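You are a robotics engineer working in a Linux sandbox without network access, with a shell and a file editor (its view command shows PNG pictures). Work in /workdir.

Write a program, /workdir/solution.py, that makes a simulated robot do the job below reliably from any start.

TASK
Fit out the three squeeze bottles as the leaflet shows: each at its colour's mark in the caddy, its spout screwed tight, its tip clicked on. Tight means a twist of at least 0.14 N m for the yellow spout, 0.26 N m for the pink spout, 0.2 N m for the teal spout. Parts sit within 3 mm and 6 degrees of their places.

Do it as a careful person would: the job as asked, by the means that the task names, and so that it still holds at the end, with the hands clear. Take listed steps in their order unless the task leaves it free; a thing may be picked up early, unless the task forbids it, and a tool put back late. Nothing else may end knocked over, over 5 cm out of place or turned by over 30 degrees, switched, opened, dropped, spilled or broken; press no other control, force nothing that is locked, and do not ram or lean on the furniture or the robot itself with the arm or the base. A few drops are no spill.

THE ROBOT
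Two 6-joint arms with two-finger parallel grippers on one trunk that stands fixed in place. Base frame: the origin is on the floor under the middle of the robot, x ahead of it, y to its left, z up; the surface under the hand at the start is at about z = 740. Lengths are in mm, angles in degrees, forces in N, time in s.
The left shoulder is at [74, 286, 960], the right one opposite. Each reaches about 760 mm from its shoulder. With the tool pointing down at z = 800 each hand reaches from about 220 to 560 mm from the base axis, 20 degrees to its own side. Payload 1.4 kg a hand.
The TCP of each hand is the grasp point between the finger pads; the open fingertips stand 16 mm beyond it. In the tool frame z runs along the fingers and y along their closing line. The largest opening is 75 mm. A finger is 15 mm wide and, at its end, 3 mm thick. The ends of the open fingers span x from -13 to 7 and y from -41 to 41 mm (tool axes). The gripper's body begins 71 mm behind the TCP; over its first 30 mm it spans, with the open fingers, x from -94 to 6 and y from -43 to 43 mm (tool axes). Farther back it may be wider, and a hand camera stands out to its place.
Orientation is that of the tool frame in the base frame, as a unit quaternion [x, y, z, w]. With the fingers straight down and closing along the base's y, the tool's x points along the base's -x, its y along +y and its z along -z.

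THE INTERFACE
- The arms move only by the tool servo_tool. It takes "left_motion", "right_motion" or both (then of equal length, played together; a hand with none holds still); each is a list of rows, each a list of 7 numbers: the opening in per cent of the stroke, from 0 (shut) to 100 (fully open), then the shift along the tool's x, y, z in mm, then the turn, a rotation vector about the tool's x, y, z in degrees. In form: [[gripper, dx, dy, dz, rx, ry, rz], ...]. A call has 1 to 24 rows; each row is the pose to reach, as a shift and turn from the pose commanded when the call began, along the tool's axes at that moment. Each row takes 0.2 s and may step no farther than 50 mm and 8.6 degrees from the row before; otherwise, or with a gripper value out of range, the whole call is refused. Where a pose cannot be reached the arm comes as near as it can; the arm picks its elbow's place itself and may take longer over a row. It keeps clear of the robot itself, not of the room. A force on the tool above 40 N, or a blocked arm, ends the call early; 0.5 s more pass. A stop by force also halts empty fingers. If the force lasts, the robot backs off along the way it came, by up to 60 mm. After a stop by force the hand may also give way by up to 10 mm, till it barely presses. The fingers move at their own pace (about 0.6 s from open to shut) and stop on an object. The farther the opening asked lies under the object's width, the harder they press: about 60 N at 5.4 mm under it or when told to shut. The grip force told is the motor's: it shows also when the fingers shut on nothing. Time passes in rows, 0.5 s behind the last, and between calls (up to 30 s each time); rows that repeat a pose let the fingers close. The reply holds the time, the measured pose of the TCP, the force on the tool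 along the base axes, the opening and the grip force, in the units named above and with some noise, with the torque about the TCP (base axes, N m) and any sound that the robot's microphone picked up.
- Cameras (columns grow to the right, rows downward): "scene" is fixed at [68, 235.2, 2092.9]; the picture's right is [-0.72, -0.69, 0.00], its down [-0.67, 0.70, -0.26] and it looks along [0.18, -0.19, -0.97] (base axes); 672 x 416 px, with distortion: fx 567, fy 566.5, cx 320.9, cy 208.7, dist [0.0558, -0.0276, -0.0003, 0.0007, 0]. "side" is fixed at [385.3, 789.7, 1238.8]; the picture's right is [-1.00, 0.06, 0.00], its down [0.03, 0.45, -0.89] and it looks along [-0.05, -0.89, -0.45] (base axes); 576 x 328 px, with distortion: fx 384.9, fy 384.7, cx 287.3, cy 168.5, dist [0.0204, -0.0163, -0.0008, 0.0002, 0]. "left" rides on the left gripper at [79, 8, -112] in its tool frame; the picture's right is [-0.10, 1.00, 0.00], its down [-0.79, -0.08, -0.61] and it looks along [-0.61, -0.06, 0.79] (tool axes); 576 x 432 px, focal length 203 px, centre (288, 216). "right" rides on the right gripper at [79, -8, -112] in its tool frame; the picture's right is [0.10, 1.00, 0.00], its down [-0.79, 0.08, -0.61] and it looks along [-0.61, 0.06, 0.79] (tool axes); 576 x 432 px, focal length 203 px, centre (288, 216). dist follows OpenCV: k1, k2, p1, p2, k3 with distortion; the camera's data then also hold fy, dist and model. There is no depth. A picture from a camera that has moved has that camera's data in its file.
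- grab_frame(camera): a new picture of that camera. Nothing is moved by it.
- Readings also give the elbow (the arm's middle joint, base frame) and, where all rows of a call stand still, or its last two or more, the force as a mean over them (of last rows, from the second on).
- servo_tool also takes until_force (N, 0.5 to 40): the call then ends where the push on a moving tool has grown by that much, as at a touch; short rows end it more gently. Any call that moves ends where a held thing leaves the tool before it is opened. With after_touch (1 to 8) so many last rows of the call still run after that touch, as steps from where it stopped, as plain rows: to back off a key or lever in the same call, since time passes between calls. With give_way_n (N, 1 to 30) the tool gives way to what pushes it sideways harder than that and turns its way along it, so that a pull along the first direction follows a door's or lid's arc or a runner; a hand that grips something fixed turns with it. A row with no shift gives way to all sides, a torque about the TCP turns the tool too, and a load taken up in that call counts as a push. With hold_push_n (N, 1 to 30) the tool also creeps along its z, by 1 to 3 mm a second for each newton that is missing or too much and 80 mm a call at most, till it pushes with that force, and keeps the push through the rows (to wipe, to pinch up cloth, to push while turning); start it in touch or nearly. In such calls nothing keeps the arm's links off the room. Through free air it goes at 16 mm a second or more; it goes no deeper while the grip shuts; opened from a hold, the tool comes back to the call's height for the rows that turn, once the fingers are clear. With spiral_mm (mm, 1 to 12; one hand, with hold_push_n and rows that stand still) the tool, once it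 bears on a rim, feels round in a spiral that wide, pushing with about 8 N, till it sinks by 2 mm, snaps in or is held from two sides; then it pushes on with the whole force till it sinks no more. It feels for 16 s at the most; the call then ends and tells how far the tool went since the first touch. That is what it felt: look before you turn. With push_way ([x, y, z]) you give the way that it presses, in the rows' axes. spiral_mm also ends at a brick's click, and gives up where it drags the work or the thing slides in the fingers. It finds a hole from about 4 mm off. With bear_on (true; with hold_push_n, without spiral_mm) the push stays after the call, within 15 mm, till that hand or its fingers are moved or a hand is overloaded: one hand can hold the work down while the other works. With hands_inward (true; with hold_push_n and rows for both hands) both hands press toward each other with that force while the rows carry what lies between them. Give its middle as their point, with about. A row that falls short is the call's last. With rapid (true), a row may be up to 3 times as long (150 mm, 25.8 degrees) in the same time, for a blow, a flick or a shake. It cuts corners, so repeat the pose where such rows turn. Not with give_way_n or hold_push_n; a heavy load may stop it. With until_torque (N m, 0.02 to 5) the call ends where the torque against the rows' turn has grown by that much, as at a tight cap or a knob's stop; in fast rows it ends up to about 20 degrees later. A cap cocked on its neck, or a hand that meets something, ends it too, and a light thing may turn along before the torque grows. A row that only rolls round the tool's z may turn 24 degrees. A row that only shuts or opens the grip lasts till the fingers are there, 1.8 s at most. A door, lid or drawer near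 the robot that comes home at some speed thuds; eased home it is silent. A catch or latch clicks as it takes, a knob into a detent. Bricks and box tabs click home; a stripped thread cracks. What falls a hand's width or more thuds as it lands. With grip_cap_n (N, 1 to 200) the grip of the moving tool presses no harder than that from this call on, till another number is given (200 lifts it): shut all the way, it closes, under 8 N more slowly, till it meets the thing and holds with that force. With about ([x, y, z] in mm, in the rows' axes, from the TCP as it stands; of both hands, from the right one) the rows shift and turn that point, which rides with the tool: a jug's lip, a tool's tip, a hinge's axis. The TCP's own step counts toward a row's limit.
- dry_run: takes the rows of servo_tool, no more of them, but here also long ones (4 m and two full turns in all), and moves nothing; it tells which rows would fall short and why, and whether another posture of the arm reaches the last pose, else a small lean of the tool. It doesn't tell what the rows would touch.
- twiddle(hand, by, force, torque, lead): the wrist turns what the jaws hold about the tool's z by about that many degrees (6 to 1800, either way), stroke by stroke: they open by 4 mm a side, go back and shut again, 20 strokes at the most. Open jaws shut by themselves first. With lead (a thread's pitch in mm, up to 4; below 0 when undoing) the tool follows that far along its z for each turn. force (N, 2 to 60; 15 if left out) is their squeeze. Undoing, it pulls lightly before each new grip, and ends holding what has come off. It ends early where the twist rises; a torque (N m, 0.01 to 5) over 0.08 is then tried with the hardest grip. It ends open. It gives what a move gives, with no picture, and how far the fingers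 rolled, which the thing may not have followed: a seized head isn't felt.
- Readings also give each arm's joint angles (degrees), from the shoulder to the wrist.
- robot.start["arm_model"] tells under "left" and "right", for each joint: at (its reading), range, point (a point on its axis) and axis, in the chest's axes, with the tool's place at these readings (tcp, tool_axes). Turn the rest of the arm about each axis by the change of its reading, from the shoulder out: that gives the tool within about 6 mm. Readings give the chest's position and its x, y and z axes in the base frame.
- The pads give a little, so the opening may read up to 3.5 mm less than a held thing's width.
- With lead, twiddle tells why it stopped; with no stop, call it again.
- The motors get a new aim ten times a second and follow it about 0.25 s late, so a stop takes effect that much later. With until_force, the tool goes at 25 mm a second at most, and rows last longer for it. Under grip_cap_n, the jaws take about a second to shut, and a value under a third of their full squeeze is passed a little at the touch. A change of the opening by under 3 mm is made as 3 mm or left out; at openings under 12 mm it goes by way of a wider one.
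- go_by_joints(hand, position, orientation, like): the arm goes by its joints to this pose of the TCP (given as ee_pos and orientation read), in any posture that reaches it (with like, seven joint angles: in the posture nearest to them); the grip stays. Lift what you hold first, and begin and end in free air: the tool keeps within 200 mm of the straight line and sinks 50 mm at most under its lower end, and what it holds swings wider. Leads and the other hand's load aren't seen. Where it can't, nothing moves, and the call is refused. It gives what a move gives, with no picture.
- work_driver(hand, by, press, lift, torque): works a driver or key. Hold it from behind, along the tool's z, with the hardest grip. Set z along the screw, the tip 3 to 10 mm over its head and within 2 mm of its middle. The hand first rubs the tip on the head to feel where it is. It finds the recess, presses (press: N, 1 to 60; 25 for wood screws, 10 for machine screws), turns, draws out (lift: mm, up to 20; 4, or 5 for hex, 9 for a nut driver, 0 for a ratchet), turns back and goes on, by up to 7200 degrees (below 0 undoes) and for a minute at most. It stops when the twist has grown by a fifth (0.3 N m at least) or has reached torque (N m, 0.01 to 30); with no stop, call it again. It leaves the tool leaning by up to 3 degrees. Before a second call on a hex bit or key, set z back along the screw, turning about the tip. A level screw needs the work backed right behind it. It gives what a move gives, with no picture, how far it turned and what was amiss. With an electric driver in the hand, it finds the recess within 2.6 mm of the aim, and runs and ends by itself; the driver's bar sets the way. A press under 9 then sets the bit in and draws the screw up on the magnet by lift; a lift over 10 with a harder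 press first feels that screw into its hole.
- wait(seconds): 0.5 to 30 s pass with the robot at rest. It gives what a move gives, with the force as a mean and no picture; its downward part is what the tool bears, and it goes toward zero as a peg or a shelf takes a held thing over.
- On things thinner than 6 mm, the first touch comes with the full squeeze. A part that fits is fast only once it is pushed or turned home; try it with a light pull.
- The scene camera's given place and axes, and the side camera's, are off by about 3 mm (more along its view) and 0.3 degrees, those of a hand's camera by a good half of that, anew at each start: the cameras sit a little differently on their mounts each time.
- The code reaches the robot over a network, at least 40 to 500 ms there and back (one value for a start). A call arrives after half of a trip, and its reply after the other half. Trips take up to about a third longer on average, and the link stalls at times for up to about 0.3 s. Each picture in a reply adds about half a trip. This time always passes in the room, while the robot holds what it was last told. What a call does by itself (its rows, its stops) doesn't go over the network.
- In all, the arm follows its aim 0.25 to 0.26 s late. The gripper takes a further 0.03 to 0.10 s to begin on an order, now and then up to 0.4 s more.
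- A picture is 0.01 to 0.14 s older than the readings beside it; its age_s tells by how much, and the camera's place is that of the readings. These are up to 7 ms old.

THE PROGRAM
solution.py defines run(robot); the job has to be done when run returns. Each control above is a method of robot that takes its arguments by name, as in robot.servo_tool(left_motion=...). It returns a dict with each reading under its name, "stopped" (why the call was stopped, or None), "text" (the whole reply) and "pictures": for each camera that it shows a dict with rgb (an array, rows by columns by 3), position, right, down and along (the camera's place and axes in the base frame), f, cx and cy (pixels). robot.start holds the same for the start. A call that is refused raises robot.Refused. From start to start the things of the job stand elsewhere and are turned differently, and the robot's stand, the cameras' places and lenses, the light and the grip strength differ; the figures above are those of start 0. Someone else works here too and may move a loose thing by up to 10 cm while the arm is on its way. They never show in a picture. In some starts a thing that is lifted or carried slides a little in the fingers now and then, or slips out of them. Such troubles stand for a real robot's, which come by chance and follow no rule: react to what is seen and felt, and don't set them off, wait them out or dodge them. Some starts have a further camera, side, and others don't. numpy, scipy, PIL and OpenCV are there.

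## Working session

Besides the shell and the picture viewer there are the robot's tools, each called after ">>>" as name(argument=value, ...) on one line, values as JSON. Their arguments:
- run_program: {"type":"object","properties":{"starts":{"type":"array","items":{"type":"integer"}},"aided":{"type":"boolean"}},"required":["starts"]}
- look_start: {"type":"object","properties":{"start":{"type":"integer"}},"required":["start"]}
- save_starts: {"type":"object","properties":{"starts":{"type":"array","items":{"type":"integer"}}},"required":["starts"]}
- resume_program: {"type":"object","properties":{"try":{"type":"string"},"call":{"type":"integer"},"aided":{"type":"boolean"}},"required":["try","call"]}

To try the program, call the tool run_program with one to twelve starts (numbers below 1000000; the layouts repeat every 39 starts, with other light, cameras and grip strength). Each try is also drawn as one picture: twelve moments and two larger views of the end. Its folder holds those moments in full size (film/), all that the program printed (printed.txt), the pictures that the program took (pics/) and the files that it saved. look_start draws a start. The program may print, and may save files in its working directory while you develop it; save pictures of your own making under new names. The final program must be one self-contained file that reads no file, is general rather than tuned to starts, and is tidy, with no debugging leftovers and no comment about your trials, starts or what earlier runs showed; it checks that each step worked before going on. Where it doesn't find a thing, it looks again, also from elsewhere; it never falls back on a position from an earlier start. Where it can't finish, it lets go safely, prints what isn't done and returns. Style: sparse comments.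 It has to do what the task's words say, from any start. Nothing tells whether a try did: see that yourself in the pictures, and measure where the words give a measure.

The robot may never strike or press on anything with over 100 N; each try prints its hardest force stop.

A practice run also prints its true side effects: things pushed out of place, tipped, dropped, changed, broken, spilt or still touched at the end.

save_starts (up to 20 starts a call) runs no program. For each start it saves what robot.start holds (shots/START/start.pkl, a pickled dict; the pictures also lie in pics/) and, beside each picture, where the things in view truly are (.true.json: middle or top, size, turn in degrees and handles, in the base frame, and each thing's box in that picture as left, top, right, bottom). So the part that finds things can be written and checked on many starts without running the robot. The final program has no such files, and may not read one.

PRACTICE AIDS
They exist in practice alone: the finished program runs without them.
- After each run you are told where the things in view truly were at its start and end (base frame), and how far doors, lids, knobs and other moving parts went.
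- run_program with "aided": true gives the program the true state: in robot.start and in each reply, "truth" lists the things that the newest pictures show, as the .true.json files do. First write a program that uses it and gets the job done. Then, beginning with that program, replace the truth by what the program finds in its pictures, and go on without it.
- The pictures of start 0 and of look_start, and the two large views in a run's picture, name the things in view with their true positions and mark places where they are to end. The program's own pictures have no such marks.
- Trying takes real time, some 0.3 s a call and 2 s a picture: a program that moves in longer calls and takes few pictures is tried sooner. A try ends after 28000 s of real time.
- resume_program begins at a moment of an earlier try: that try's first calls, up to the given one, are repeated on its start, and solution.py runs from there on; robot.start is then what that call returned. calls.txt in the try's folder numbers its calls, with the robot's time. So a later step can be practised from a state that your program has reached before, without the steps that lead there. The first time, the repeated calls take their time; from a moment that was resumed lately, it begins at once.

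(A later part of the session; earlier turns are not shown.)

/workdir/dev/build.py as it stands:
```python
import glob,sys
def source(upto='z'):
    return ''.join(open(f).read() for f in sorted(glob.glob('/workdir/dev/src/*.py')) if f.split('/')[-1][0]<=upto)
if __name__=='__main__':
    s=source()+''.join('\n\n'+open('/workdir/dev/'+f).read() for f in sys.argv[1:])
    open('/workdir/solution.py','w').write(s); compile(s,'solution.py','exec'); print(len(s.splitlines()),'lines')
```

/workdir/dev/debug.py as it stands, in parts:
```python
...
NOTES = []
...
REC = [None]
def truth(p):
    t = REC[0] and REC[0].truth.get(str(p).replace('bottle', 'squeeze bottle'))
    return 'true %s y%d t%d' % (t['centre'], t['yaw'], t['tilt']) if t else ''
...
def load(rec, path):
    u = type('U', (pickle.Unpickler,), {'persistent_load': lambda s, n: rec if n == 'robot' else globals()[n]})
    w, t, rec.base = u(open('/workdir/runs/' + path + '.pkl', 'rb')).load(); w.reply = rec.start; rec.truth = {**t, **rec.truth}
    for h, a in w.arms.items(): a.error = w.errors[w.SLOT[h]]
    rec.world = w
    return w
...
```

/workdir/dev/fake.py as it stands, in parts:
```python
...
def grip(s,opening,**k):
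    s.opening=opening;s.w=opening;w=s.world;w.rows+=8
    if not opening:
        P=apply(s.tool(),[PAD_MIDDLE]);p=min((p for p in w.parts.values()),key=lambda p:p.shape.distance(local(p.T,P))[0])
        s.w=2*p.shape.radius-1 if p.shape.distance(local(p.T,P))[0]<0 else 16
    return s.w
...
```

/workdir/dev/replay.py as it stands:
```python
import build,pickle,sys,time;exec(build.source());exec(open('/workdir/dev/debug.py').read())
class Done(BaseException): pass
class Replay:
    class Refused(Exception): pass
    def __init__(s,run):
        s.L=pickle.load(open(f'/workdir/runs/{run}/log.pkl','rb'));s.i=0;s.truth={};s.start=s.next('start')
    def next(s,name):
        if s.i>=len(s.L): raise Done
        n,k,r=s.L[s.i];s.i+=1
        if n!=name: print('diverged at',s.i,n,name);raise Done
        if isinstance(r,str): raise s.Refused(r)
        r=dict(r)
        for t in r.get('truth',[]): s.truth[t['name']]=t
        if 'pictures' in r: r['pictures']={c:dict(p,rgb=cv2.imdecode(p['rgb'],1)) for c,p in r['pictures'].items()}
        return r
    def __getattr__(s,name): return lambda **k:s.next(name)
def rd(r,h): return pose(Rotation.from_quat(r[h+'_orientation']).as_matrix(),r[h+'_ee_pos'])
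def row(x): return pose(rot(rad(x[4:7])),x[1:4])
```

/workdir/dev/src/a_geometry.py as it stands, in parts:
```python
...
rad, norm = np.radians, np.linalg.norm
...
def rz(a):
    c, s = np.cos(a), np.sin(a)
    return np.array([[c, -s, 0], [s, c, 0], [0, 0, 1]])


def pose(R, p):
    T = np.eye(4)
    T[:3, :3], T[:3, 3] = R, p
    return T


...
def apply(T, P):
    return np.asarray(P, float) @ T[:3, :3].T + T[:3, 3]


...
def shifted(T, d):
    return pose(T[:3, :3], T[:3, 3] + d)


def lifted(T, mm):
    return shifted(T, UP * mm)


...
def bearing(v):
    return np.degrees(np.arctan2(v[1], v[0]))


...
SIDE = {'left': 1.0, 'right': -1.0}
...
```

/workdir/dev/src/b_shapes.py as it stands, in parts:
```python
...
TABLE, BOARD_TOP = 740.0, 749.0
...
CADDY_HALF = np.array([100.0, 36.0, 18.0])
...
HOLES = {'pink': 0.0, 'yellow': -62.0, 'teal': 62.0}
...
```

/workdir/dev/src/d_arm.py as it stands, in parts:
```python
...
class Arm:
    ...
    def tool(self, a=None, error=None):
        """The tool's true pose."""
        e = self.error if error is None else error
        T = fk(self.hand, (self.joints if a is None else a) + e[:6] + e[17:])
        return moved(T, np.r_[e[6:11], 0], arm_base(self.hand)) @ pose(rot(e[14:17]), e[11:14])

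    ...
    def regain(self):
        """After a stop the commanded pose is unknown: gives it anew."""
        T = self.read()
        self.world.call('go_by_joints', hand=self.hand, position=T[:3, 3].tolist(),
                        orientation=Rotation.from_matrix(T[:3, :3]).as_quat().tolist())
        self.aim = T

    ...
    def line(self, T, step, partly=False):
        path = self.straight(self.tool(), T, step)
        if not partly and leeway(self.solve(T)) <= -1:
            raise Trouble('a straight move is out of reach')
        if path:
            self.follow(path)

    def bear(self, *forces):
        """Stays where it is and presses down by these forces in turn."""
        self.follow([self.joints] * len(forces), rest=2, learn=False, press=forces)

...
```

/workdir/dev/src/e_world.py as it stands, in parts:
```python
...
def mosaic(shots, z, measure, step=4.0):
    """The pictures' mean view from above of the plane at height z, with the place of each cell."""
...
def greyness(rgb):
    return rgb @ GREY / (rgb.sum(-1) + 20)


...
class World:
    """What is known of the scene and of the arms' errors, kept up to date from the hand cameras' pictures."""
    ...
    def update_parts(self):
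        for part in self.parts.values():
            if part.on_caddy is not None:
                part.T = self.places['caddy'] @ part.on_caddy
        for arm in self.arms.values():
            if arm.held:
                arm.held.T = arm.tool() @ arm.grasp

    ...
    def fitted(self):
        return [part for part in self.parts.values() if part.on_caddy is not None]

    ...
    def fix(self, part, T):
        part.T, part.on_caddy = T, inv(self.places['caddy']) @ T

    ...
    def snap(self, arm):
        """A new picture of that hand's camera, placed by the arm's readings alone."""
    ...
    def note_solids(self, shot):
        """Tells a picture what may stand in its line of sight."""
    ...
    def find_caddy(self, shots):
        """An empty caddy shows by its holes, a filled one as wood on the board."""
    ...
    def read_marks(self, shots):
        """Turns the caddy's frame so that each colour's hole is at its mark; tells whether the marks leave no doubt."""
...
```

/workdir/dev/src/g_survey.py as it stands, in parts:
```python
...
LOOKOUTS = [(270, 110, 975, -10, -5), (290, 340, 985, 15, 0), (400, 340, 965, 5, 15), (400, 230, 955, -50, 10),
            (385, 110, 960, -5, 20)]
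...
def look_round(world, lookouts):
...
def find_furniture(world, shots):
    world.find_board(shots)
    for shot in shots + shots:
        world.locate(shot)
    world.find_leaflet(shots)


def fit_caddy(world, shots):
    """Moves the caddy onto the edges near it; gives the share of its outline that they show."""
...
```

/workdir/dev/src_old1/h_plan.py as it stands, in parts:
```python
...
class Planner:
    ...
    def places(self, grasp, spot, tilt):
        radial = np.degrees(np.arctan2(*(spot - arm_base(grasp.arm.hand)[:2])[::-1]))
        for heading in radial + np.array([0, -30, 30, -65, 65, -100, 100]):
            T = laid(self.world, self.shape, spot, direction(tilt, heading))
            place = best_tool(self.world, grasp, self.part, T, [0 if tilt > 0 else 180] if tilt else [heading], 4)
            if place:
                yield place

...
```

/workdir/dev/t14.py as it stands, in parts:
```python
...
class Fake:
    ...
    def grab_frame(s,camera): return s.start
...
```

```bash
cd /workdir/dev; cat > t81.py <<'EOF'
from replay import *
R = Replay('044_start1004'); REC[0] = None
R.start['pictures'] = {h: R.grab_frame(camera=h)['pictures'][h] for h in SIDE}
w = World(R); arm = w.arms['right']; arm.opening = 0.0
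arm.regain(); arm.bear(0); arm.grip(24.0); arm.line(lifted(arm.tool(), 70), 8)
shots = [w.snap(a) for a in w.arms.values()] + look_round(w, LOOKOUTS)
find_furniture(w, shots)
print('board', w.places['board'][:3, 3], bearing(w.places['board'][:3, 0]), R.truth['bottle board']['centre'])
image, seen, P = mosaic(shots, BOARD_TOP + 2 * CADDY_HALF[2], lambda rgb: -greyness(rgb))
w.fitted = lambda: [1]; w.find_caddy(shots); del w.fitted
print('caddy', w.places['caddy'][:3, 3], bearing(w.places['caddy'][:3, 0]), R.truth['bottle caddy']['centre'], R.truth['bottle caddy']['yaw'])
print(fit_caddy(w, shots), w.places['caddy'][:3, 3], bearing(w.places['caddy'][:3, 0]))
rgb = np.dstack([mosaic(shots, BOARD_TOP + 2 * CADDY_HALF[2], lambda c: c[..., i])[0] for i in (2, 1, 0)])
g = np.clip((image - np.percentile(image[seen], 2)) / np.ptp(np.percentile(image[seen], [2, 98])), 0, 1) * 255
out = np.hstack([rgb, np.dstack([g] * 3)]).astype(np.uint8)
cv2.imwrite('/workdir/v1.png', cv2.resize(out, None, fx=2.4, fy=2.4))
EOF
python t81.py; grep -B3 -A12 "caddy is not where" ../runs/027_start11/notes.txt | cut -c1-200 | head -40; for r in 027_start11 027_start15 027_start24 027_start7; do echo $r; grep -n "DUMP bottle\|DUMP spout\|DUMP tip \|caddy is not where" ../runs/$r/notes.txt | cut -c1-80; done
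```

```text
board [422.07  10.82 744.5 ] -90.20399781751446 [417.0, 8.0, 744.0]
caddy [540.  60. 767.] -88.0 [410.0, -63.0, 767.0] -18.0
0.12299219825608076 [545.74  56.98 756.77] -93.84763984575024
   cand teal tip 0.72 0.21 4.24 179.99
SURVEY [] pink bottle: 0.51 [-0.7  0.2  0.7] t0/0 | yellow bottle: 0.55 [-0.8  0.2  1.1] t0/0 | teal bottle: 0.45 [-1.2  0.9  0.7] t0/0 | pink spout: 0.69 [-0.9 -0.8 -0.7] t90/90 | yellow spout: 0.60 
belied 0 220
TROUBLE the caddy is not where it was call 192 _looking
  caddy check 33 1921
  caddy check 1371 2131
  check pink bottle 0.84
  check yellow bottle 0.86
  check teal bottle 0.85
  check pink spout 0.98
  check yellow spout 0.98
  check teal spout 0.86
  check pink tip 0.99
  check yellow tip 0.94
  check teal tip 0.79
SURVEY [] pink bottle: 0.51 [-0.4  0.4  0.5] t0/0 | yellow bottle: 0.55 [-0.7  0.   0.7] t0/0 | teal bottle: 0.45 [-1.1  0.4  0.5] t0/0 | pink spout: 0.69 [-0.8  0.4 -0.7] t90/90 | yellow spout: 0.60 
027_start11
167:TROUBLE the caddy is not where it was call 192 _looking
198:DUMP bottle call 270 t 591.00
241:DUMP spout call 366 t 747.50
343:DUMP spout call 547 t 1095.30
027_start15
104:DUMP bottle call 121 t 262.30
145:DUMP spout call 207 t 412.50
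280:TROUBLE the caddy is not where it was call 417 _looking
318:TROUBLE the caddy is not where it was call 466 _looking
027_start24
131:DUMP bottle call 165 t 310.10
174:DUMP spout call 255 t 458.80
273:TROUBLE the caddy is not where it was call 403 _looking
027_start7
85:DUMP bottle call 95 t 185.40
88:TROUBLE the caddy is not where it was call 97 _looking
100:DUMP bottle call 120 t 233.70
142:DUMP spout call 208 t 379.80
161:DUMP spout call 236 t 435.50
337:DUMP tip call 627 t 1222.30
```

View /workdir/v1.png

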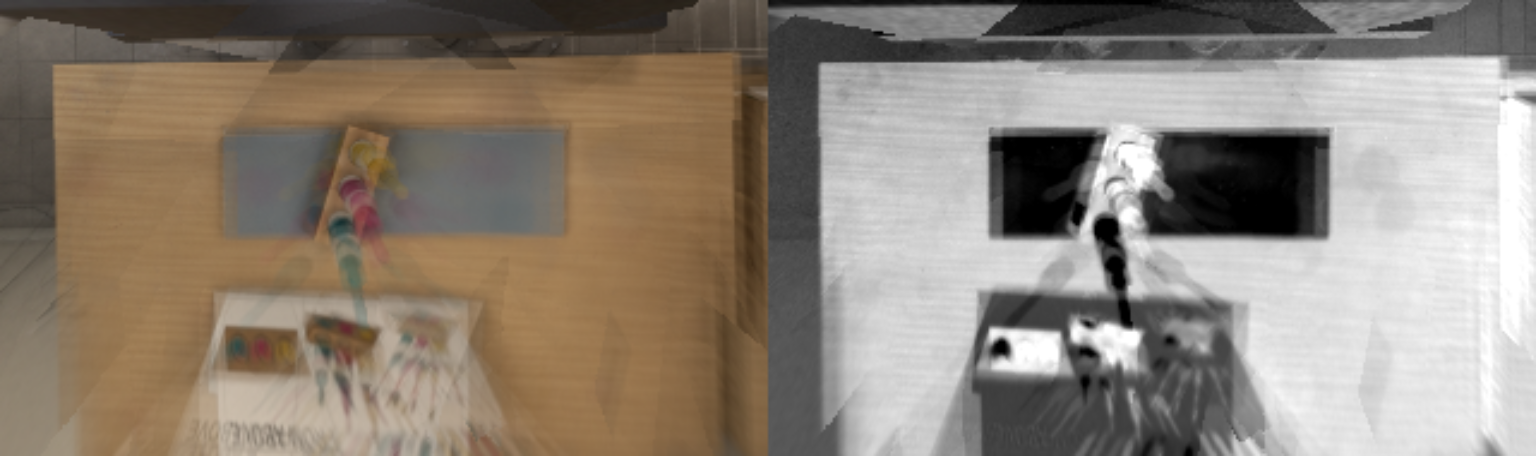

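```bash
cd /workdir/dev; cat > t82.py <<'EOF'
import pickle, numpy as np, glob
for run in sorted(glob.glob('/workdir/runs/02[4-9]_*') + glob.glob('/workdir/runs/03[0-5]_*')):
    try: log = pickle.load(open(run + '/log.pkl', 'rb'))
    except Exception as e: continue
    last, out, filled = {}, [], 0
    for i, (n, k, r) in enumerate(log):
        if not isinstance(r, dict): continue
        tcp = np.array([r.get(h + '_ee_pos', [0, 0, 0]) for h in ('left', 'right')])
        for t in r.get('truth', []):
            c = np.array(t['centre']); name = t['name']
            if name in last:
                j, c0, tilt, near0, yaw = last[name]
                near = np.linalg.norm(tcp - c, axis=1).min()
                if i - j <= 2 and np.linalg.norm(c - c0) > 15 and abs(c[2] - c0[2]) < 10 and min(near, near0) > (110 if 'caddy' in name else 60) and abs(tilt - t['tilt']) < 3:
                    filled = sum(abs(last[b][1][2] - 809) < 1.5 for b in last if 'squeeze' in b)
                    out.append('%s call %d by %d turn %d filled %d' % (name, i, np.linalg.norm(c - c0), (t['yaw'] - yaw + 180) % 360 - 180, filled))
            last[name] = (i, c, t['tilt'], np.linalg.norm(tcp - c, axis=1).min(), t['yaw'])
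    if out: print(run.split('/')[-1], '; '.join(out[:4]))
EOF
python t82.py
```

```text
024_start3 yellow tip call 71 by 22 turn 178 filled 0; teal tip call 363 by 49 turn 145 filled 3
026_start1 teal tip call 221 by 67 turn 18 filled 1; pink tip call 311 by 33 turn 22 filled 1
026_start14 pink spout call 218 by 80 turn 40 filled 1
026_start20 teal spout call 128 by 81 turn 13 filled 0
026_start21 yellow spout call 40 by 138 turn -28 filled 0; yellow spout call 41 by 161 turn -1 filled 0
027_start15 pink spout call 50 by 29 turn -24 filled 0
027_start24 teal spout call 332 by 72 turn -6 filled 3; bottle caddy call 406 by 34 turn 27 filled 2; yellow squeeze bottle call 406 by 61 turn 28 filled 2; pink squeeze bottle call 406 by 35 turn 28 filled 2
027_start31 teal tip call 856 by 50 turn -1 filled 3
028_start5 teal tip call 58 by 65 turn -170 filled 0
028_start6 pink tip call 688 by 68 turn 4 filled 3
029_start58 pink spout call 197 by 90 turn 150 filled 3
032_start108 teal squeeze bottle call 488 by 16 turn -1 filled 2
032_start112 pink spout call 213 by 83 turn 7 filled 3
032_start85 yellow tip call 101 by 77 turn -3 filled 0
033_start132 pink spout call 32 by 59 turn -176 filled 0
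033_start138 yellow tip call 59 by 92 turn -5 filled 0
```

```bash
cd /workdir/dev; grep -n -A14 "def sample\|def colour_mask" src/c_pictures.py | cut -d- -f2- | head -60; grep -n "mosaic(\|best_match(" src/*.py
cat > t83.py <<'EOF'
"""re-finding a filled caddy in logged surveys: t83.py part nparts"""
import glob
from replay import *
class One:
    Refused = Exception
    def grab_frame(s, camera): return s.r
def decode(r): return dict(r, pictures={c: dict(p, rgb=cv2.imdecode(p['rgb'], 1)) for c, p in r['pictures'].items()})
runs = sorted(glob.glob('/workdir/runs/02[89]_*') + glob.glob('/workdir/runs/03[235]_*'))[int(sys.argv[1])::int(sys.argv[2])]
for run in runs:
    try: L = [l for l in pickle.load(open(run + '/log.pkl', 'rb')) if isinstance(l[2], dict)]
    except Exception: continue
    groups = []
    for i, (n, k, r) in enumerate(L):
        if n == 'grab_frame' and '_state' in r:
            h = k['camera']; t = r['_state']['tools'][h][:3, 3] * [1, SIDE[h], 1]
            if min(norm(t - l[:3]) for l in LOOKOUTS) < 14:
                if groups and i - groups[-1][-1] < 7: groups[-1].append(i)
                else: groups.append([i])
    for g in groups:
        st = L[g[-1] + 1][2].get('_state') if g[-1] + 1 < len(L) else None
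        if len(g) < 7 or not st or st['places']['caddy'] is None: continue
        C = st['places']['caddy']
        inside = [c for c in HOLES if c + ' bottle' in st['parts'] and norm(st['parts'][c + ' bottle'][:3, 3] - apply(C, np.array([HOLES[c], 0, -10.]))) < 5]
        if not inside or (len(inside) == 3 and g is groups[-1] and hash(run) % 1): continue
        R = One(); R.start = decode(L[0][2]); w = World(R); w.errors[:] = st['errors']; w.spread *= 0.02
        w.places.update(st['places']); w.places['caddy'] = None
        shots = []
        for i in g:
            R.r = decode(L[i][2]); w.reply = {**w.reply, **[l[2] for l in L[:i] if l[0] != 'grab_frame'][-1]}
            shots.append(w.snap(w.arms[L[i][1]['camera']]))
        w.places['caddy'] = C
        for p in w.parts.values():
            T = st['parts'].get(str(p))
            if T is not None and p.colour in inside and norm((T[:3, 3] - st['parts'][p.colour + ' bottle'][:3, 3])[:2]) < 5: w.fix(p, T)
        rng = np.random.default_rng(g[0]); a = rng.uniform(0, 6.3)
        w.places['caddy'] = shifted(C, [70 * np.cos(a), 70 * np.sin(a), 0]) @ pose(rz(rng.uniform(-.4, .4)), [0, 0, 0]); w.update_parts()
        for s in shots: w.note_solids(s)
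        NOTES.clear(); t0 = time.time(); find_caddy(w, shots); read = w.marks_read or w.read_marks(shots); D = w.places['caddy']
        miss, turn = norm(D[:3, 3] - C[:3, 3]), (bearing(D[:3, 0]) - bearing(C[:3, 0]) + 180) % 360 - 180
        print('OK ' if miss < 4 and abs(turn) < 3 and read else 'BAD', run[-12:], g[0], len(inside), len(w.fitted()), 'miss %.1f turn %.1f' % (miss, turn), read, [n.split()[-2:] for n in NOTES], '%.0fs' % (time.time() - t0), flush=True)
EOF
(timeout 270 python t83.py 0 4 > /tmp/o0.txt 2>&1 & timeout 270 python t83.py 1 4 > /tmp/o1.txt 2>&1; wait); cat /tmp/o0.txt /tmp/o1.txt | cut -c1-120 | sort | awk '{k[$1]++} $1!="OK"{print} END{for(i in k) print i,k[i]}' | tail -40
```

```text
40:    def sample(self, uv, image=None):
        uv = np.atleast_2d(uv).astype(np.float32)
        flat = uv if uv.ndim == 3 else uv[:, None]
        values = cv2.remap(self.rgb if image is None else image, flat[..., 0], flat[..., 1], cv2.INTER_LINEAR,
                           borderMode=cv2.BORDER_REPLICATE)
        return values if uv.ndim == 3 else values[:, 0]

    def in_clear(self, uv):
        inside = ((uv > 1) & (uv < self.size - 2)).all(-1)
        at = np.clip(np.round(uv).astype(int), 0, self.size - 1)
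        return inside & (self.covered[at[..., 1], at[..., 0]] == 0)

    def cover(self, pieces, rim):
        """Marks what the given convex pieces of the robot hide."""
        mask = np.zeros_like(self.covered)
-
117:    def colour_mask(self, colour):
        if not self.masks:
            total = self.rgb.sum(2) + 30
            tint, warmth = self.rgb @ TINT / total, self.rgb @ -GREY / total
            usable = self.lit > self.covered
            tint -= np.median(tint[usable][::7])
            found = {'yellow': (tint > 0.065) & (warmth > 0.25), 'pink': tint < -0.28,
                     'teal': (tint > 0.075) & (warmth < -0.05)}
            self.masks = {name: (mask & usable).astype(np.uint8) for name, mask in found.items()}
        return self.masks[colour]


def trust(residual, scale):
    return 1 / (1 + (residual / scale) ** 2) ** 2

src/e_world.py:5:def mosaic(shots, z, measure, step=4.0):
src/e_world.py:17:def best_match(image, P, template, yaws, allowed=True):
src/e_world.py:273:        grey, seen, P = mosaic(shots, BOARD_TOP, greyness)
src/e_world.py:275:        T = best_match(np.clip((grey - wood) / -wood, 0, 1) * seen + 0.3 * ~seen, P, board_template,
src/e_world.py:280:        blue, seen, P = mosaic(shots, TABLE, lambda rgb: np.log(rgb[..., 2] + 10))
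src/e_world.py:284:        self.places['leaflet'] = best_match(np.clip(blue - wood, 0, 0.6) * seen + 0.15 * ~seen, P, leaflet_template,
src/e_world.py:291:        image, seen, P = mosaic(shots, BOARD_TOP + 2 * CADDY_HALF[2], measure)
src/e_world.py:293:        T = best_match(np.where(seen, image, np.median(image[seen])), P, template, range(-180, 0, 4), near)
BAD /029_start55 235 3 5 miss 110.4 turn -66.1 True [['23', '713'], ['215', '703']] 1s
BAD /029_start55 492 3 5 miss 114.7 turn -66.5 True [['29', '645'], ['204', '714']] 1s
BAD /029_start66 862 3 8 miss 69.3 turn 0.4 True [['50', '1441'], ['128', '1357']] 2s
BAD 032_start108 258 3 4 miss 187.6 turn 115.7 True [['25', '684'], ['221', '612']] 1s
BAD 032_start112 219 3 3 miss 63.9 turn 174.7 True [['61', '725'], ['56', '776']] 1s
BAD 032_start113 687 3 7 miss 63.6 turn -162.4 True [['54', '674'], ['55', '740']] 1s
BAD 033_start129 357 3 5 miss 72.8 turn 167.6 False [['35', '755'], ['55', '697']] 1s
BAD 35_start1010 902 3 8 miss 62.4 turn -159.2 True [['25', '618'], ['81', '704']] 1s
BAD s/028_start0 224 3 3 miss 156.0 turn 114.5 True [['27', '673'], ['244', '658']] 1s
BAD s/028_start0 364 3 5 miss 186.4 turn -59.7 True [['33', '738'], ['147', '505']] 1s
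BAD s/028_start6 640 3 6 miss 69.3 turn -170.7 False [['27', '635'], ['60', '759']] 1s
BAD s/028_start6 695 3 6 miss 71.6 turn -11.4 False [['16', '705'], ['47', '676']] 1s
BAD 12
OK 4
```

```bash
cd /workdir; cmp solution.py runs/034_start1010/solution.py && echo same; wc solution.py; ls runs | tail -20; ls dev/src; wc dev/src/*
```

```text
same
  2755  16181 127900 solution.py
034_start1007
034_start1008
034_start1009
034_start1010
034_start1011
034_start1012
035_start1010
035_start1011
035_start1012
036_start1012
037_start1004
038_start1004
039_start1004
040_start1004
041_start1004
042_start1004
043_start1004
044_start1004
045_start1004
046_start1004
a_geometry.py
b_shapes.py
c_pictures.py
d_arm.py
e_world.py
f_parts.py
g_survey.py
h_plan.py
i_station.py
j_handle.py
k_fit.py
l_run.py
   204    852   5739 dev/src/a_geometry.py
   164    890   6867 dev/src/b_shapes.py
   304   2070  15564 dev/src/c_pictures.py
   280   1680  13334 dev/src/d_arm.py
   396   2373  20194 dev/src/e_world.py
   149    944   7453 dev/src/f_parts.py
   102    505   4268 dev/src/g_survey.py
   226   1553  11811 dev/src/h_plan.py
   177   1165   9337 dev/src/i_station.py
   259   1489  11887 dev/src/j_handle.py
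   380   2320  18663 dev/src/k_fit.py
   167    723   6624 dev/src/l_run.py
  2808  16564 131741 total
```

```bash
cd /workdir/dev; cat src/e_world.py
```

```text
# ---------------------------------------------------------------- where things are

def mosaic(shots, z, measure, step=4.0):
    """The pictures' mean view from above of the plane at height z, with the place of each cell."""
    P = grid(np.arange(100, 860, step), np.arange(-640, 640, step), [z]).reshape(int(760 / step), -1, 3)
    total, count = np.zeros(P.shape[:2], np.float32), np.zeros(P.shape[:2], np.float32)
    for shot in shots:
        uv = shot.project(P)
        weight = shot.in_clear(uv) * (local(shot.T, P)[..., 2] > 50) * (300 / norm(P - shot.eye, axis=2)) ** 4
        total += measure(shot.sample(uv)) * weight
        count += weight
    return total / np.maximum(count, 1e-6), count > 0.005, P


def best_match(image, P, template, yaws, allowed=True):
    """Slides a template, a function of its own x and y, over a mosaic; gives the pose that matches best."""
    step = P[1, 0, 0] - P[0, 0, 0]
    span = np.arange(-85, 86) * step
    cells = grid(span, span, [0])
    best = -np.inf, None
    for yaw in yaws:
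        kernel = template(*(cells @ rz(rad(yaw)))[:, :2].T).reshape(len(span), -1).astype(np.float32)
        score = cv2.filter2D(image.astype(np.float32), -1, kernel, borderType=cv2.BORDER_CONSTANT)
        score = np.where(allowed, score, -np.inf)
        at = np.unravel_index(score.argmax(), score.shape)
        if score[at] > best[0]:
            best = score[at], pose(rz(rad(yaw)), P[at])
    return best[1]


def contrast(inside, outside):
    return inside / inside.sum() - outside / outside.sum()


def board_template(x, y):
    beyond = np.maximum(np.abs(x) - BOARD_HALF[0], np.abs(y) - BOARD_HALF[1])
    return contrast((beyond < 0) & (beyond > -35), (beyond > 0) & (beyond < 30))


def caddy_template(x, y):
    hole = np.min([np.hypot(x - h, y) for h in HOLES.values()], 0)
    return contrast((hole > HOLE_RADIUS + 2) & (hole < 35), hole < HOLE_RADIUS - 2)


def block_template(x, y):
    beyond = np.maximum(np.abs(x) - CADDY_HALF[0], np.abs(y) - CADDY_HALF[1])
    return contrast((beyond < 0) & (beyond > -12), (beyond > 12) & (beyond < 36))


def leaflet_template(x, y):
    beside = np.abs(x) - SHEET_HALF[0]
    return contrast((beside < 0) & (y > 0) & (y < 40), (beside < 30) & (y > -30) & (y < 30) & ((y < 0) | (beside > 8)))


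def greyness(rgb):
    return rgb @ GREY / (rgb.sum(-1) + 20)


def landmarks():
    rim = circle(36)
    holes = [(rim * HOLE_RADIUS + [x, 0, CADDY_HALF[2]], cross(UP, rim), -rim) for x in HOLES.values()]
    top = polyline(rectangle(*CADDY_HALF), 4)
    return {'board': (polyline(rectangle(*BOARD_HALF - [1.6, 1.6, 0]), 5), GREY, 15.0),
            'caddy': ([np.vstack(k) for k in zip(top, *holes)], WOOD, 12.0)}


class World:
    """What is known of the scene and of the arms' errors, kept up to date from the hand cameras' pictures."""

    LANDMARKS = landmarks()
    SLOT = {'left': slice(0, 23), 'right': slice(23, 46), 'board': slice(46, 52), 'caddy': slice(52, 58)}

    def __init__(self, robot):
        self.robot, self.reply = robot, robot.start
        self.errors = np.zeros(58)
        self.spread = np.diag(np.r_[ARM_SPREAD, ARM_SPREAD, np.full(12, 1e-4)] ** 2)
        self.arms = {hand: Arm(self, hand, self.errors[self.SLOT[hand]]) for hand in SIDE}
        self.places = {'board': None, 'caddy': None, 'leaflet': None}
        self.parts = {(colour, shape): Part(colour, shape) for shape in (BOTTLE, SPOUT, TIP) for colour in HOLES}
        self.reserved = np.zeros((0, 3))
        self.station, self.carried_to, self.marks_read, self.finished = None, [], False, False
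        for hand, arm in self.arms.items():
            shot = Shot(robot.start['pictures'][hand])
            shot.T = arm.given_camera = inv(arm.read()) @ shot.T
            arm.camera, arm.blank = calibrate_mount(shot, arm.width), shot
            shot.cover(hand_pieces(arm.width), 6)

    def call(self, name, **arguments):
        try:
            self.reply = getattr(self.robot, name)(**arguments)
        except self.robot.Refused as refusal:
            raise Trouble(f'{name} was refused: {refusal}')
        for arm in self.arms.values():
            if arm.engaged and arm.engaged.shape is TIP and 'snap' in str(self.reply.get('heard')):
                arm.engaged.snapped = True
        self.update_parts()
        return self.reply

    def update_parts(self):
        for part in self.parts.values():
            if part.on_caddy is not None:
                part.T = self.places['caddy'] @ part.on_caddy
        for arm in self.arms.values():
            if arm.held:
                arm.held.T = arm.tool() @ arm.grasp

    def other(self, arm):
        return self.arms['left' if arm.hand == 'right' else 'right']

    def under(self, part):
        return self.parts[part.colour, BOTTLE if part.shape is SPOUT else SPOUT]

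    def fitted(self):
        return [part for part in self.parts.values() if part.on_caddy is not None]

    def loose(self):
        return [part for part in self.parts.values() if part.T is not None and part.on_caddy is None]

    def fix(self, part, T):
        part.T, part.on_caddy = T, inv(self.places['caddy']) @ T

    def set_place(self, name, T, spread):
        slot = self.SLOT[name]
        self.places[name] = T
        self.spread[slot, :] = self.spread[:, slot] = 0
        self.spread[slot, slot] = np.diag(np.maximum(spread, 1e-4) ** 2)

    def loosen(self, name, mm, degrees):
        slot = self.SLOT[name]
        self.spread[slot, slot] += np.diag(np.array([mm, mm, 0, 0, 0, rad(degrees)]) ** 2)

    def shift_caddy(self, shift):
        self.places['caddy'] = shifted(self.places['caddy'], shift)
        self.loosen('caddy', 4, 3)
        self.update_parts()

    def snap(self, arm):
        """A new picture of that hand's camera, placed by the arm's readings alone."""
        shot = Shot(self.robot.grab_frame(camera=arm.hand)['pictures'][arm.hand])
        a = ik(arm.hand, shot.T @ inv(arm.given_camera))
        shot.arm, shot.joints = arm, arm.joints if a is None else a - BACKLASH * arm.last_way
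        shot.T = arm.tool(shot.joints) @ arm.camera
        other = self.other(arm)
        shot.cover([apply(arm.tool(shot.joints), P) for P in hand_pieces(arm.width)], 2)
        shot.cover([c + r * box_points((-0.8,) * 3, (0.8,) * 3, 2)
                    for c, r in zip(*arm_balls(other.hand, other.joints))], 2)
        if not other.held:
            pieces = hand_pieces(other.width) + [other.camera[:3, 3] + box_points((-85, -14, -28), (20, 14, 4), 30)]
            shot.cover([apply(other.tool(), P) for P in pieces], 4)
        self.note_solids(shot)
        return shot

    def note_solids(self, shot):
        """Tells a picture what may stand in its line of sight."""
        shot.solids = [(part, part.T) for part in self.parts.values() if part.T is not None]
        shot.boxes, other = [], self.other(shot.arm)
        if self.places['caddy'] is not None:
            shot.boxes.append(('caddy', self.places['caddy'], -CADDY_HALF[None], CADDY_HALF[None]))
        if other.held:
            low, high = hand_boxes(other.width)
            shot.boxes += [('hand', other.tool() @ np.diag([1, side, 1, 1]), low - 1, high + 1) for side in (1, -1)]

    def foresee(self, arm, T):
        """A picture without content, as the open hand would take it at the pose T."""
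        shot = copy.copy(arm.blank)
        shot.arm, shot.T = arm, T @ arm.camera
        self.note_solids(shot)
        return shot

    def landmark_edges(self, shot, name, reach):
        """The points of a landmark near which the picture has an edge, with their normals and offsets."""
        (P, along, outward), weights, least = self.LANDMARKS[name]
        T = self.places[name]
        P = apply(T, P)
        seen = shot.sees(P, but=(name,), rim=3)
        n = shot.normals(P[seen], along[seen] @ T[:3, :3].T, outward[seen] @ T[:3, :3].T)
        offset, ok = shot.edges(P[seen], n, weights, reach, least)
        shot.found[name] = (ok & (np.abs(offset) < 1.5)).sum(), seen.sum()
        return P[seen][ok], n[ok], offset[ok]

    def locate(self, shot, reach=None, names=('board', 'caddy')):
        """Refines the picture's place, the arm's errors and the landmarks' places by the landmarks' edges."""
        arm, slot = shot.arm, self.SLOT[shot.arm.hand]
        play = slice(slot.stop - 6, slot.stop)
        kept = 0.97 * np.exp(-np.degrees(np.abs(shot.joints - arm.seen_at).max()) / 12)
        arm.seen_at = shot.joints
        self.errors[play] *= kept
        self.spread[play, :] *= kept
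        self.spread[:, play] *= kept
        self.spread[play, play] += np.diag(ARM_SPREAD[17:] ** 2) * (1 - kept ** 2)
        names = [name for name in names if self.places[name] is not None]
        errors, places = self.errors.copy(), dict(self.places)
        shot.T = arm.tool(shot.joints) @ arm.camera
        lever = np.zeros((6, 58))
        for i, nudge in enumerate(np.diag(ARM_SPREAD / 1000)):
            T = arm.tool(shot.joints, arm.error + nudge) @ arm.camera
            lever[:, slot.start + i] = np.r_[T[:3, 3] - shot.eye, rotvec(T[:3, :3] @ shot.T[:3, :3].T)] / nudge[i]
        if reach is None:
            doubt = np.sqrt(np.diag(lever @ self.spread @ lever.T))
            reach = np.clip(2.5 * shot.f * (doubt[:3].max() / 250 + doubt[3:].max()), 5, 24)
        prior, change, shot.found = np.linalg.inv(self.spread), np.zeros(58), {}
        for reach in np.geomspace(reach, 2, 3 + int(reach / 6)):
            rows, offsets = [np.zeros((0, 58))], [[]]
            for name in names:
                P, n, offset = self.landmark_edges(shot, name, reach)
                g = shot.slope(P, n)
                J = -np.c_[g, cross(P - shot.eye, g)] @ lever
                J[:, self.SLOT[name]] = np.c_[g, cross(P - self.places[name][:3, 3], g)]
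                rows.append(J)
                offsets.append(offset)
            J, offset, step = np.vstack(rows), np.concatenate(offsets), np.zeros(58)
            for scale in (reach, reach / 2, reach / 3, reach / 3):
                w = trust(J @ step - offset, scale) / max(reach / 4, 1.0) ** 2
                H = prior + J.T @ (J * w[:, None])
                step = np.linalg.solve(H, J.T @ (w * offset) - prior @ change)
            change += step
            self.errors[:46] = errors[:46] + change[:46]
            for name in ('board', 'caddy'):
                if places[name] is not None:
                    self.places[name] = moved(places[name], change[self.SLOT[name]], places[name][:3, 3])
            shot.T = arm.tool(shot.joints) @ arm.camera
        self.spread = np.linalg.inv(H)
        self.update_parts()
        self.note_solids(shot)
        return shot

    def remember(self):
        return self.errors.copy(), self.spread.copy(), dict(self.places)

    def restore(self, memory):
        self.errors[:], self.spread, self.places = (each.copy() for each in memory)
        self.update_parts()

    def support(self, shot):
        """How far a picture bears out the caddy's outline and the colours of what stands in it."""
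        found, seen = shot.found['caddy']
        _, probed, coloured = np.sum([(0, 0, 0)] + [showing(shot, part, part.T) for part in self.fitted()], 0)
        return (found + coloured / 2 + 10) / (seen + probed / 2 + 15)

    def follow_caddy(self, shot):
        """Tries whether the caddy has been pushed a little, and keeps the place that the picture bears out best."""
        start = self.remember()
        best = max(self.support(shot) + 0.13, 0.45), start, shot.T, shot.found
        for shift in [*circle(6) * 7, *circle(9) * 15]:
            self.restore(start)
            self.shift_caddy(shift)
            self.note_solids(shot)
            self.locate(shot, reach=6)
            best = max(best, (self.support(shot), self.remember(), shot.T, shot.found), key=lambda option: option[0])
        _, memory, shot.T, shot.found = best
        self.restore(memory)
        self.note_solids(shot)
        if memory is not start: note('caddy followed', self.places['caddy'][:3, 3] - start[2]['caddy'][:3, 3], best[0])

    def look(self, arm, **options):
        """A new picture, placed by the landmarks in it."""
        before = self.remember()
        shot = self.locate(self.snap(arm), **options)
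        if shot.found.get('caddy', (0, 0))[1] < 30 or unit(local(self.places['caddy'], shot.eye))[2] < 0.35:
            return shot
        if self.support(shot) < 0.62:
            self.follow_caddy(shot)
        found, seen = shot.found['caddy']
        if seen > 50 and found < (0.1 * seen if self.fitted() else 0.25 * seen - 6):
            note('belied', found, seen)
            self.restore(before)
            raise Trouble('the caddy is not where it was')
        return shot

    def find_board(self, shots):
        grey, seen, P = mosaic(shots, BOARD_TOP, greyness)
        wood = np.percentile(grey[seen & (np.abs(P[..., 1]) < 450) & (P[..., 0] > 230) & (P[..., 0] < 600)], 20)
        T = best_match(np.clip((grey - wood) / -wood, 0, 1) * seen + 0.3 * ~seen, P, board_template,
                       range(-180, 0, 5), P[..., 0] > 280)
        self.set_place('board', shifted(T, -UP * BOARD_HALF[2]), np.array([20, 20, 0, 0, 0, rad(4)]))

    def find_leaflet(self, shots):
        blue, seen, P = mosaic(shots, TABLE, lambda rgb: np.log(rgb[..., 2] + 10))
        board = np.abs(local(self.places['board'], P))[..., :2] - BOARD_HALF[:2]
        seen &= board.max(2) > 6
        wood = np.percentile(blue[seen & (board.max(2) < 60)], 40)
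        self.places['leaflet'] = best_match(np.clip(blue - wood, 0, 0.6) * seen + 0.15 * ~seen, P, leaflet_template,
                                            range(-135, -44, 2), P[..., 0] > self.places['board'][0, 3] + 60)

    def find_caddy(self, shots):
        """An empty caddy shows by its holes, a filled one as wood on the board."""
        measure, template = ((lambda rgb: -greyness(rgb), block_template) if self.fitted() else
                             (lambda rgb: np.log(rgb[..., 0] + 15), caddy_template))
        image, seen, P = mosaic(shots, BOARD_TOP + 2 * CADDY_HALF[2], measure)
        near = (np.abs(local(self.places['board'], P))[..., :2] < BOARD_HALF[:2] + 110).all(2)
        T = best_match(np.where(seen, image, np.median(image[seen])), P, template, range(-180, 0, 4), near)
        self.set_place('caddy', shifted(T, -UP * CADDY_HALF[2]), np.r_[[6.0] * 3, rad([5, 5, 4])])

    def read_marks(self, shots):
        """Turns the caddy's frame so that each colour's hole is at its mark; tells whether the marks leave no doubt."""
        votes = {}
        for turn in (0, np.pi):
            T = self.places['caddy'] @ pose(rz(turn), [0, 0, 0])
            seen = coloured = 0.0
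            for shot in shots:
                slant = -(local(T, shot.eye)[1] + CADDY_HALF[1]) / norm(shot.eye - T[:3, 3])
                for colour in ('pink', 'teal') if slant > 0.15 else ():
                    P = apply(T, grid(HOLES[colour] + np.arange(-12, 13, 6), [-CADDY_HALF[1] - 0.5], [-4, 0, 4]))
                    P = P[shot.sees(P, but=('caddy',))]
                    if len(P):
                        seen += slant * len(P)
                        coloured += slant * shot.sample(shot.project(P), shot.colour_mask(colour)).sum()
            votes[turn] = (coloured - 0.25 * seen) / (seen + 10)
        if votes[np.pi] > votes[0]:
            self.places['caddy'] = self.places['caddy'] @ pose(rz(np.pi), [0, 0, 0])
            self.update_parts()
        return abs(votes[0] - votes[np.pi]) > 0.08

    def level_caddy(self):
        """A caddy that is seen nearly flat on the board or the table stands exactly so."""
        T = self.places['caddy']
        foot = min((TABLE, BOARD_TOP), key=lambda z: abs(T[2, 3] - CADDY_HALF[2] - z))
        if angle(T[:3, 2], UP) < 2.0:
            T = pose(rz(np.arctan2(T[1, 0], T[0, 0])), [*T[:2, 3], foot + CADDY_HALF[2]])
            self.set_place('caddy', T, np.array([2, 2, 0, 0, 0, rad(1)]))

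    def ground(self, P, but=()):
        """Each point's distance from everything but the parts and the arms."""
        d = box_distance(P, STAND, STAND_HALF)
        if 'floor' not in but:
            d = np.minimum(d, P[:, 2] - TABLE)
        if self.places['board'] is not None and 'floor' not in but:
            d = np.minimum(d, box_distance(P + 50 * UP, self.places['board'], BOARD_HALF + 50 * UP))
        if self.places['leaflet'] is not None and 'leaflet' not in but:
            d = np.minimum(d, box_distance(P, self.places['leaflet'] @ SHEET, SHEET_HALF))
        if self.places['caddy'] is not None and 'caddy' not in but:
            d = np.minimum(d, Caddy.distance(local(self.places['caddy'], P)))
        return d

    def distance(self, P, but=()):
        """Each point's distance from everything but the arms; parts that are far off count as balls."""
        parts = [part for part in self.parts.values() if part.T is not None and part not in but]
        rough = distances(np.reshape([part.middle for part in parts], (-1, 3)), P)
        rough -= np.array([part.shape.span for part in parts])[:, None]
        for i in np.flatnonzero(rough.min(1) < 30):
            near = rough[i] < 30
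            rough[i, near] = parts[i].shape.distance(local(parts[i].T, P[near]))
        return np.minimum(self.ground(P, but), rough.min(0, initial=np.inf))

    def gap(self, *given, **named):
        return self.gaps(*given, **named).min()

    def gaps(self, arm, a, but=(), opening=None, load=None, beside=None):
        """The room around each point of an arm at the joint angles a; beside is the other arm's body."""
        own = hand_points(arm.hand, arm.width if opening is None else opening)
        raised = np.outer(own[:, 2] > 8, UP * FINGERTIP_ALLOWANCE)
        if load is not None:
            own, raised = np.concatenate([own, load]), np.concatenate([raised, 0 * load])
        balls, radii = (each[3:] for each in arm_balls(arm.hand, a))
        hand = apply(arm.tool(a), own) + raised
        P = np.concatenate([hand, balls])
        d = np.minimum(self.distance(P, but), box_distance(P, TRUNK, TRUNK_HALF))
        d = np.minimum(d, box_distance(P, SHOULDERS, SHOULDERS_HALF))
        if beside is not None:
            # The robot itself keeps its links apart by its readings, whatever their errors.
            as_read = np.concatenate([apply(fk(arm.hand, a), own), balls])
            d = np.minimum(d, (distances(beside.centres, as_read) - beside.radii[:, None]).min(0) - 8)
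            Q = np.concatenate([local(beside.tool, hand), local(beside.tool_read, balls)])
            apart = norm(Q - [0, 0, -90], axis=1) - 135
            near = apart < 70
            if near.any():
                apart[near] = hand_distance(Q[near], beside.width) - 2
            apart[len(hand):] -= 6
            d = np.minimum(d, apart)
        d[len(hand):] -= radii
        return d

    def floor(self, P):
        return np.where((np.abs(local(self.places['board'], P)[:, :2]) < BOARD_HALF[:2]).all(1), BOARD_TOP, TABLE)

    def resting(self, part, T0, mm=20.0, tilt=None):
        """What is expected of a loose part: it touches the ground, near T0, and has the given tilt if there is one."""
        middle = UP * part.shape.length / 2

        def prior(T):
            gap = self.ground(apply(T, part.shape.cloud), but=('leaflet',)).min()
            terms = [[gap / 0.3], (apply(T, middle) - apply(T0, middle)) / mm, (T[:3, 2] - T0[:3, 2]) / 0.3]
            if tilt is not None:
                terms.append(T[:2, 2] / 0.003 if tilt in (0, 180) else [(angle(T[:3, 2], UP) - tilt) / 0.5])
            return np.concatenate(terms)
        return prior

    def rest_tilt(self, part, T):
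        """The tilt of a part that rests on level ground; None where it is propped on something."""
        tilt = min(part.shape.rests, key=lambda t: abs(t - angle(T[:3, 2], UP)))
        P = apply(T, part.shape.cloud)
        beside = self.distance(P, but=(part, 'floor')).min()
        propped = np.ptp(self.floor(np.vstack([P + 3 * d for d in circle(4)]))) > 0 or beside < 4
        return None if propped and abs(tilt - angle(T[:3, 2], UP)) > 6 else tilt
```

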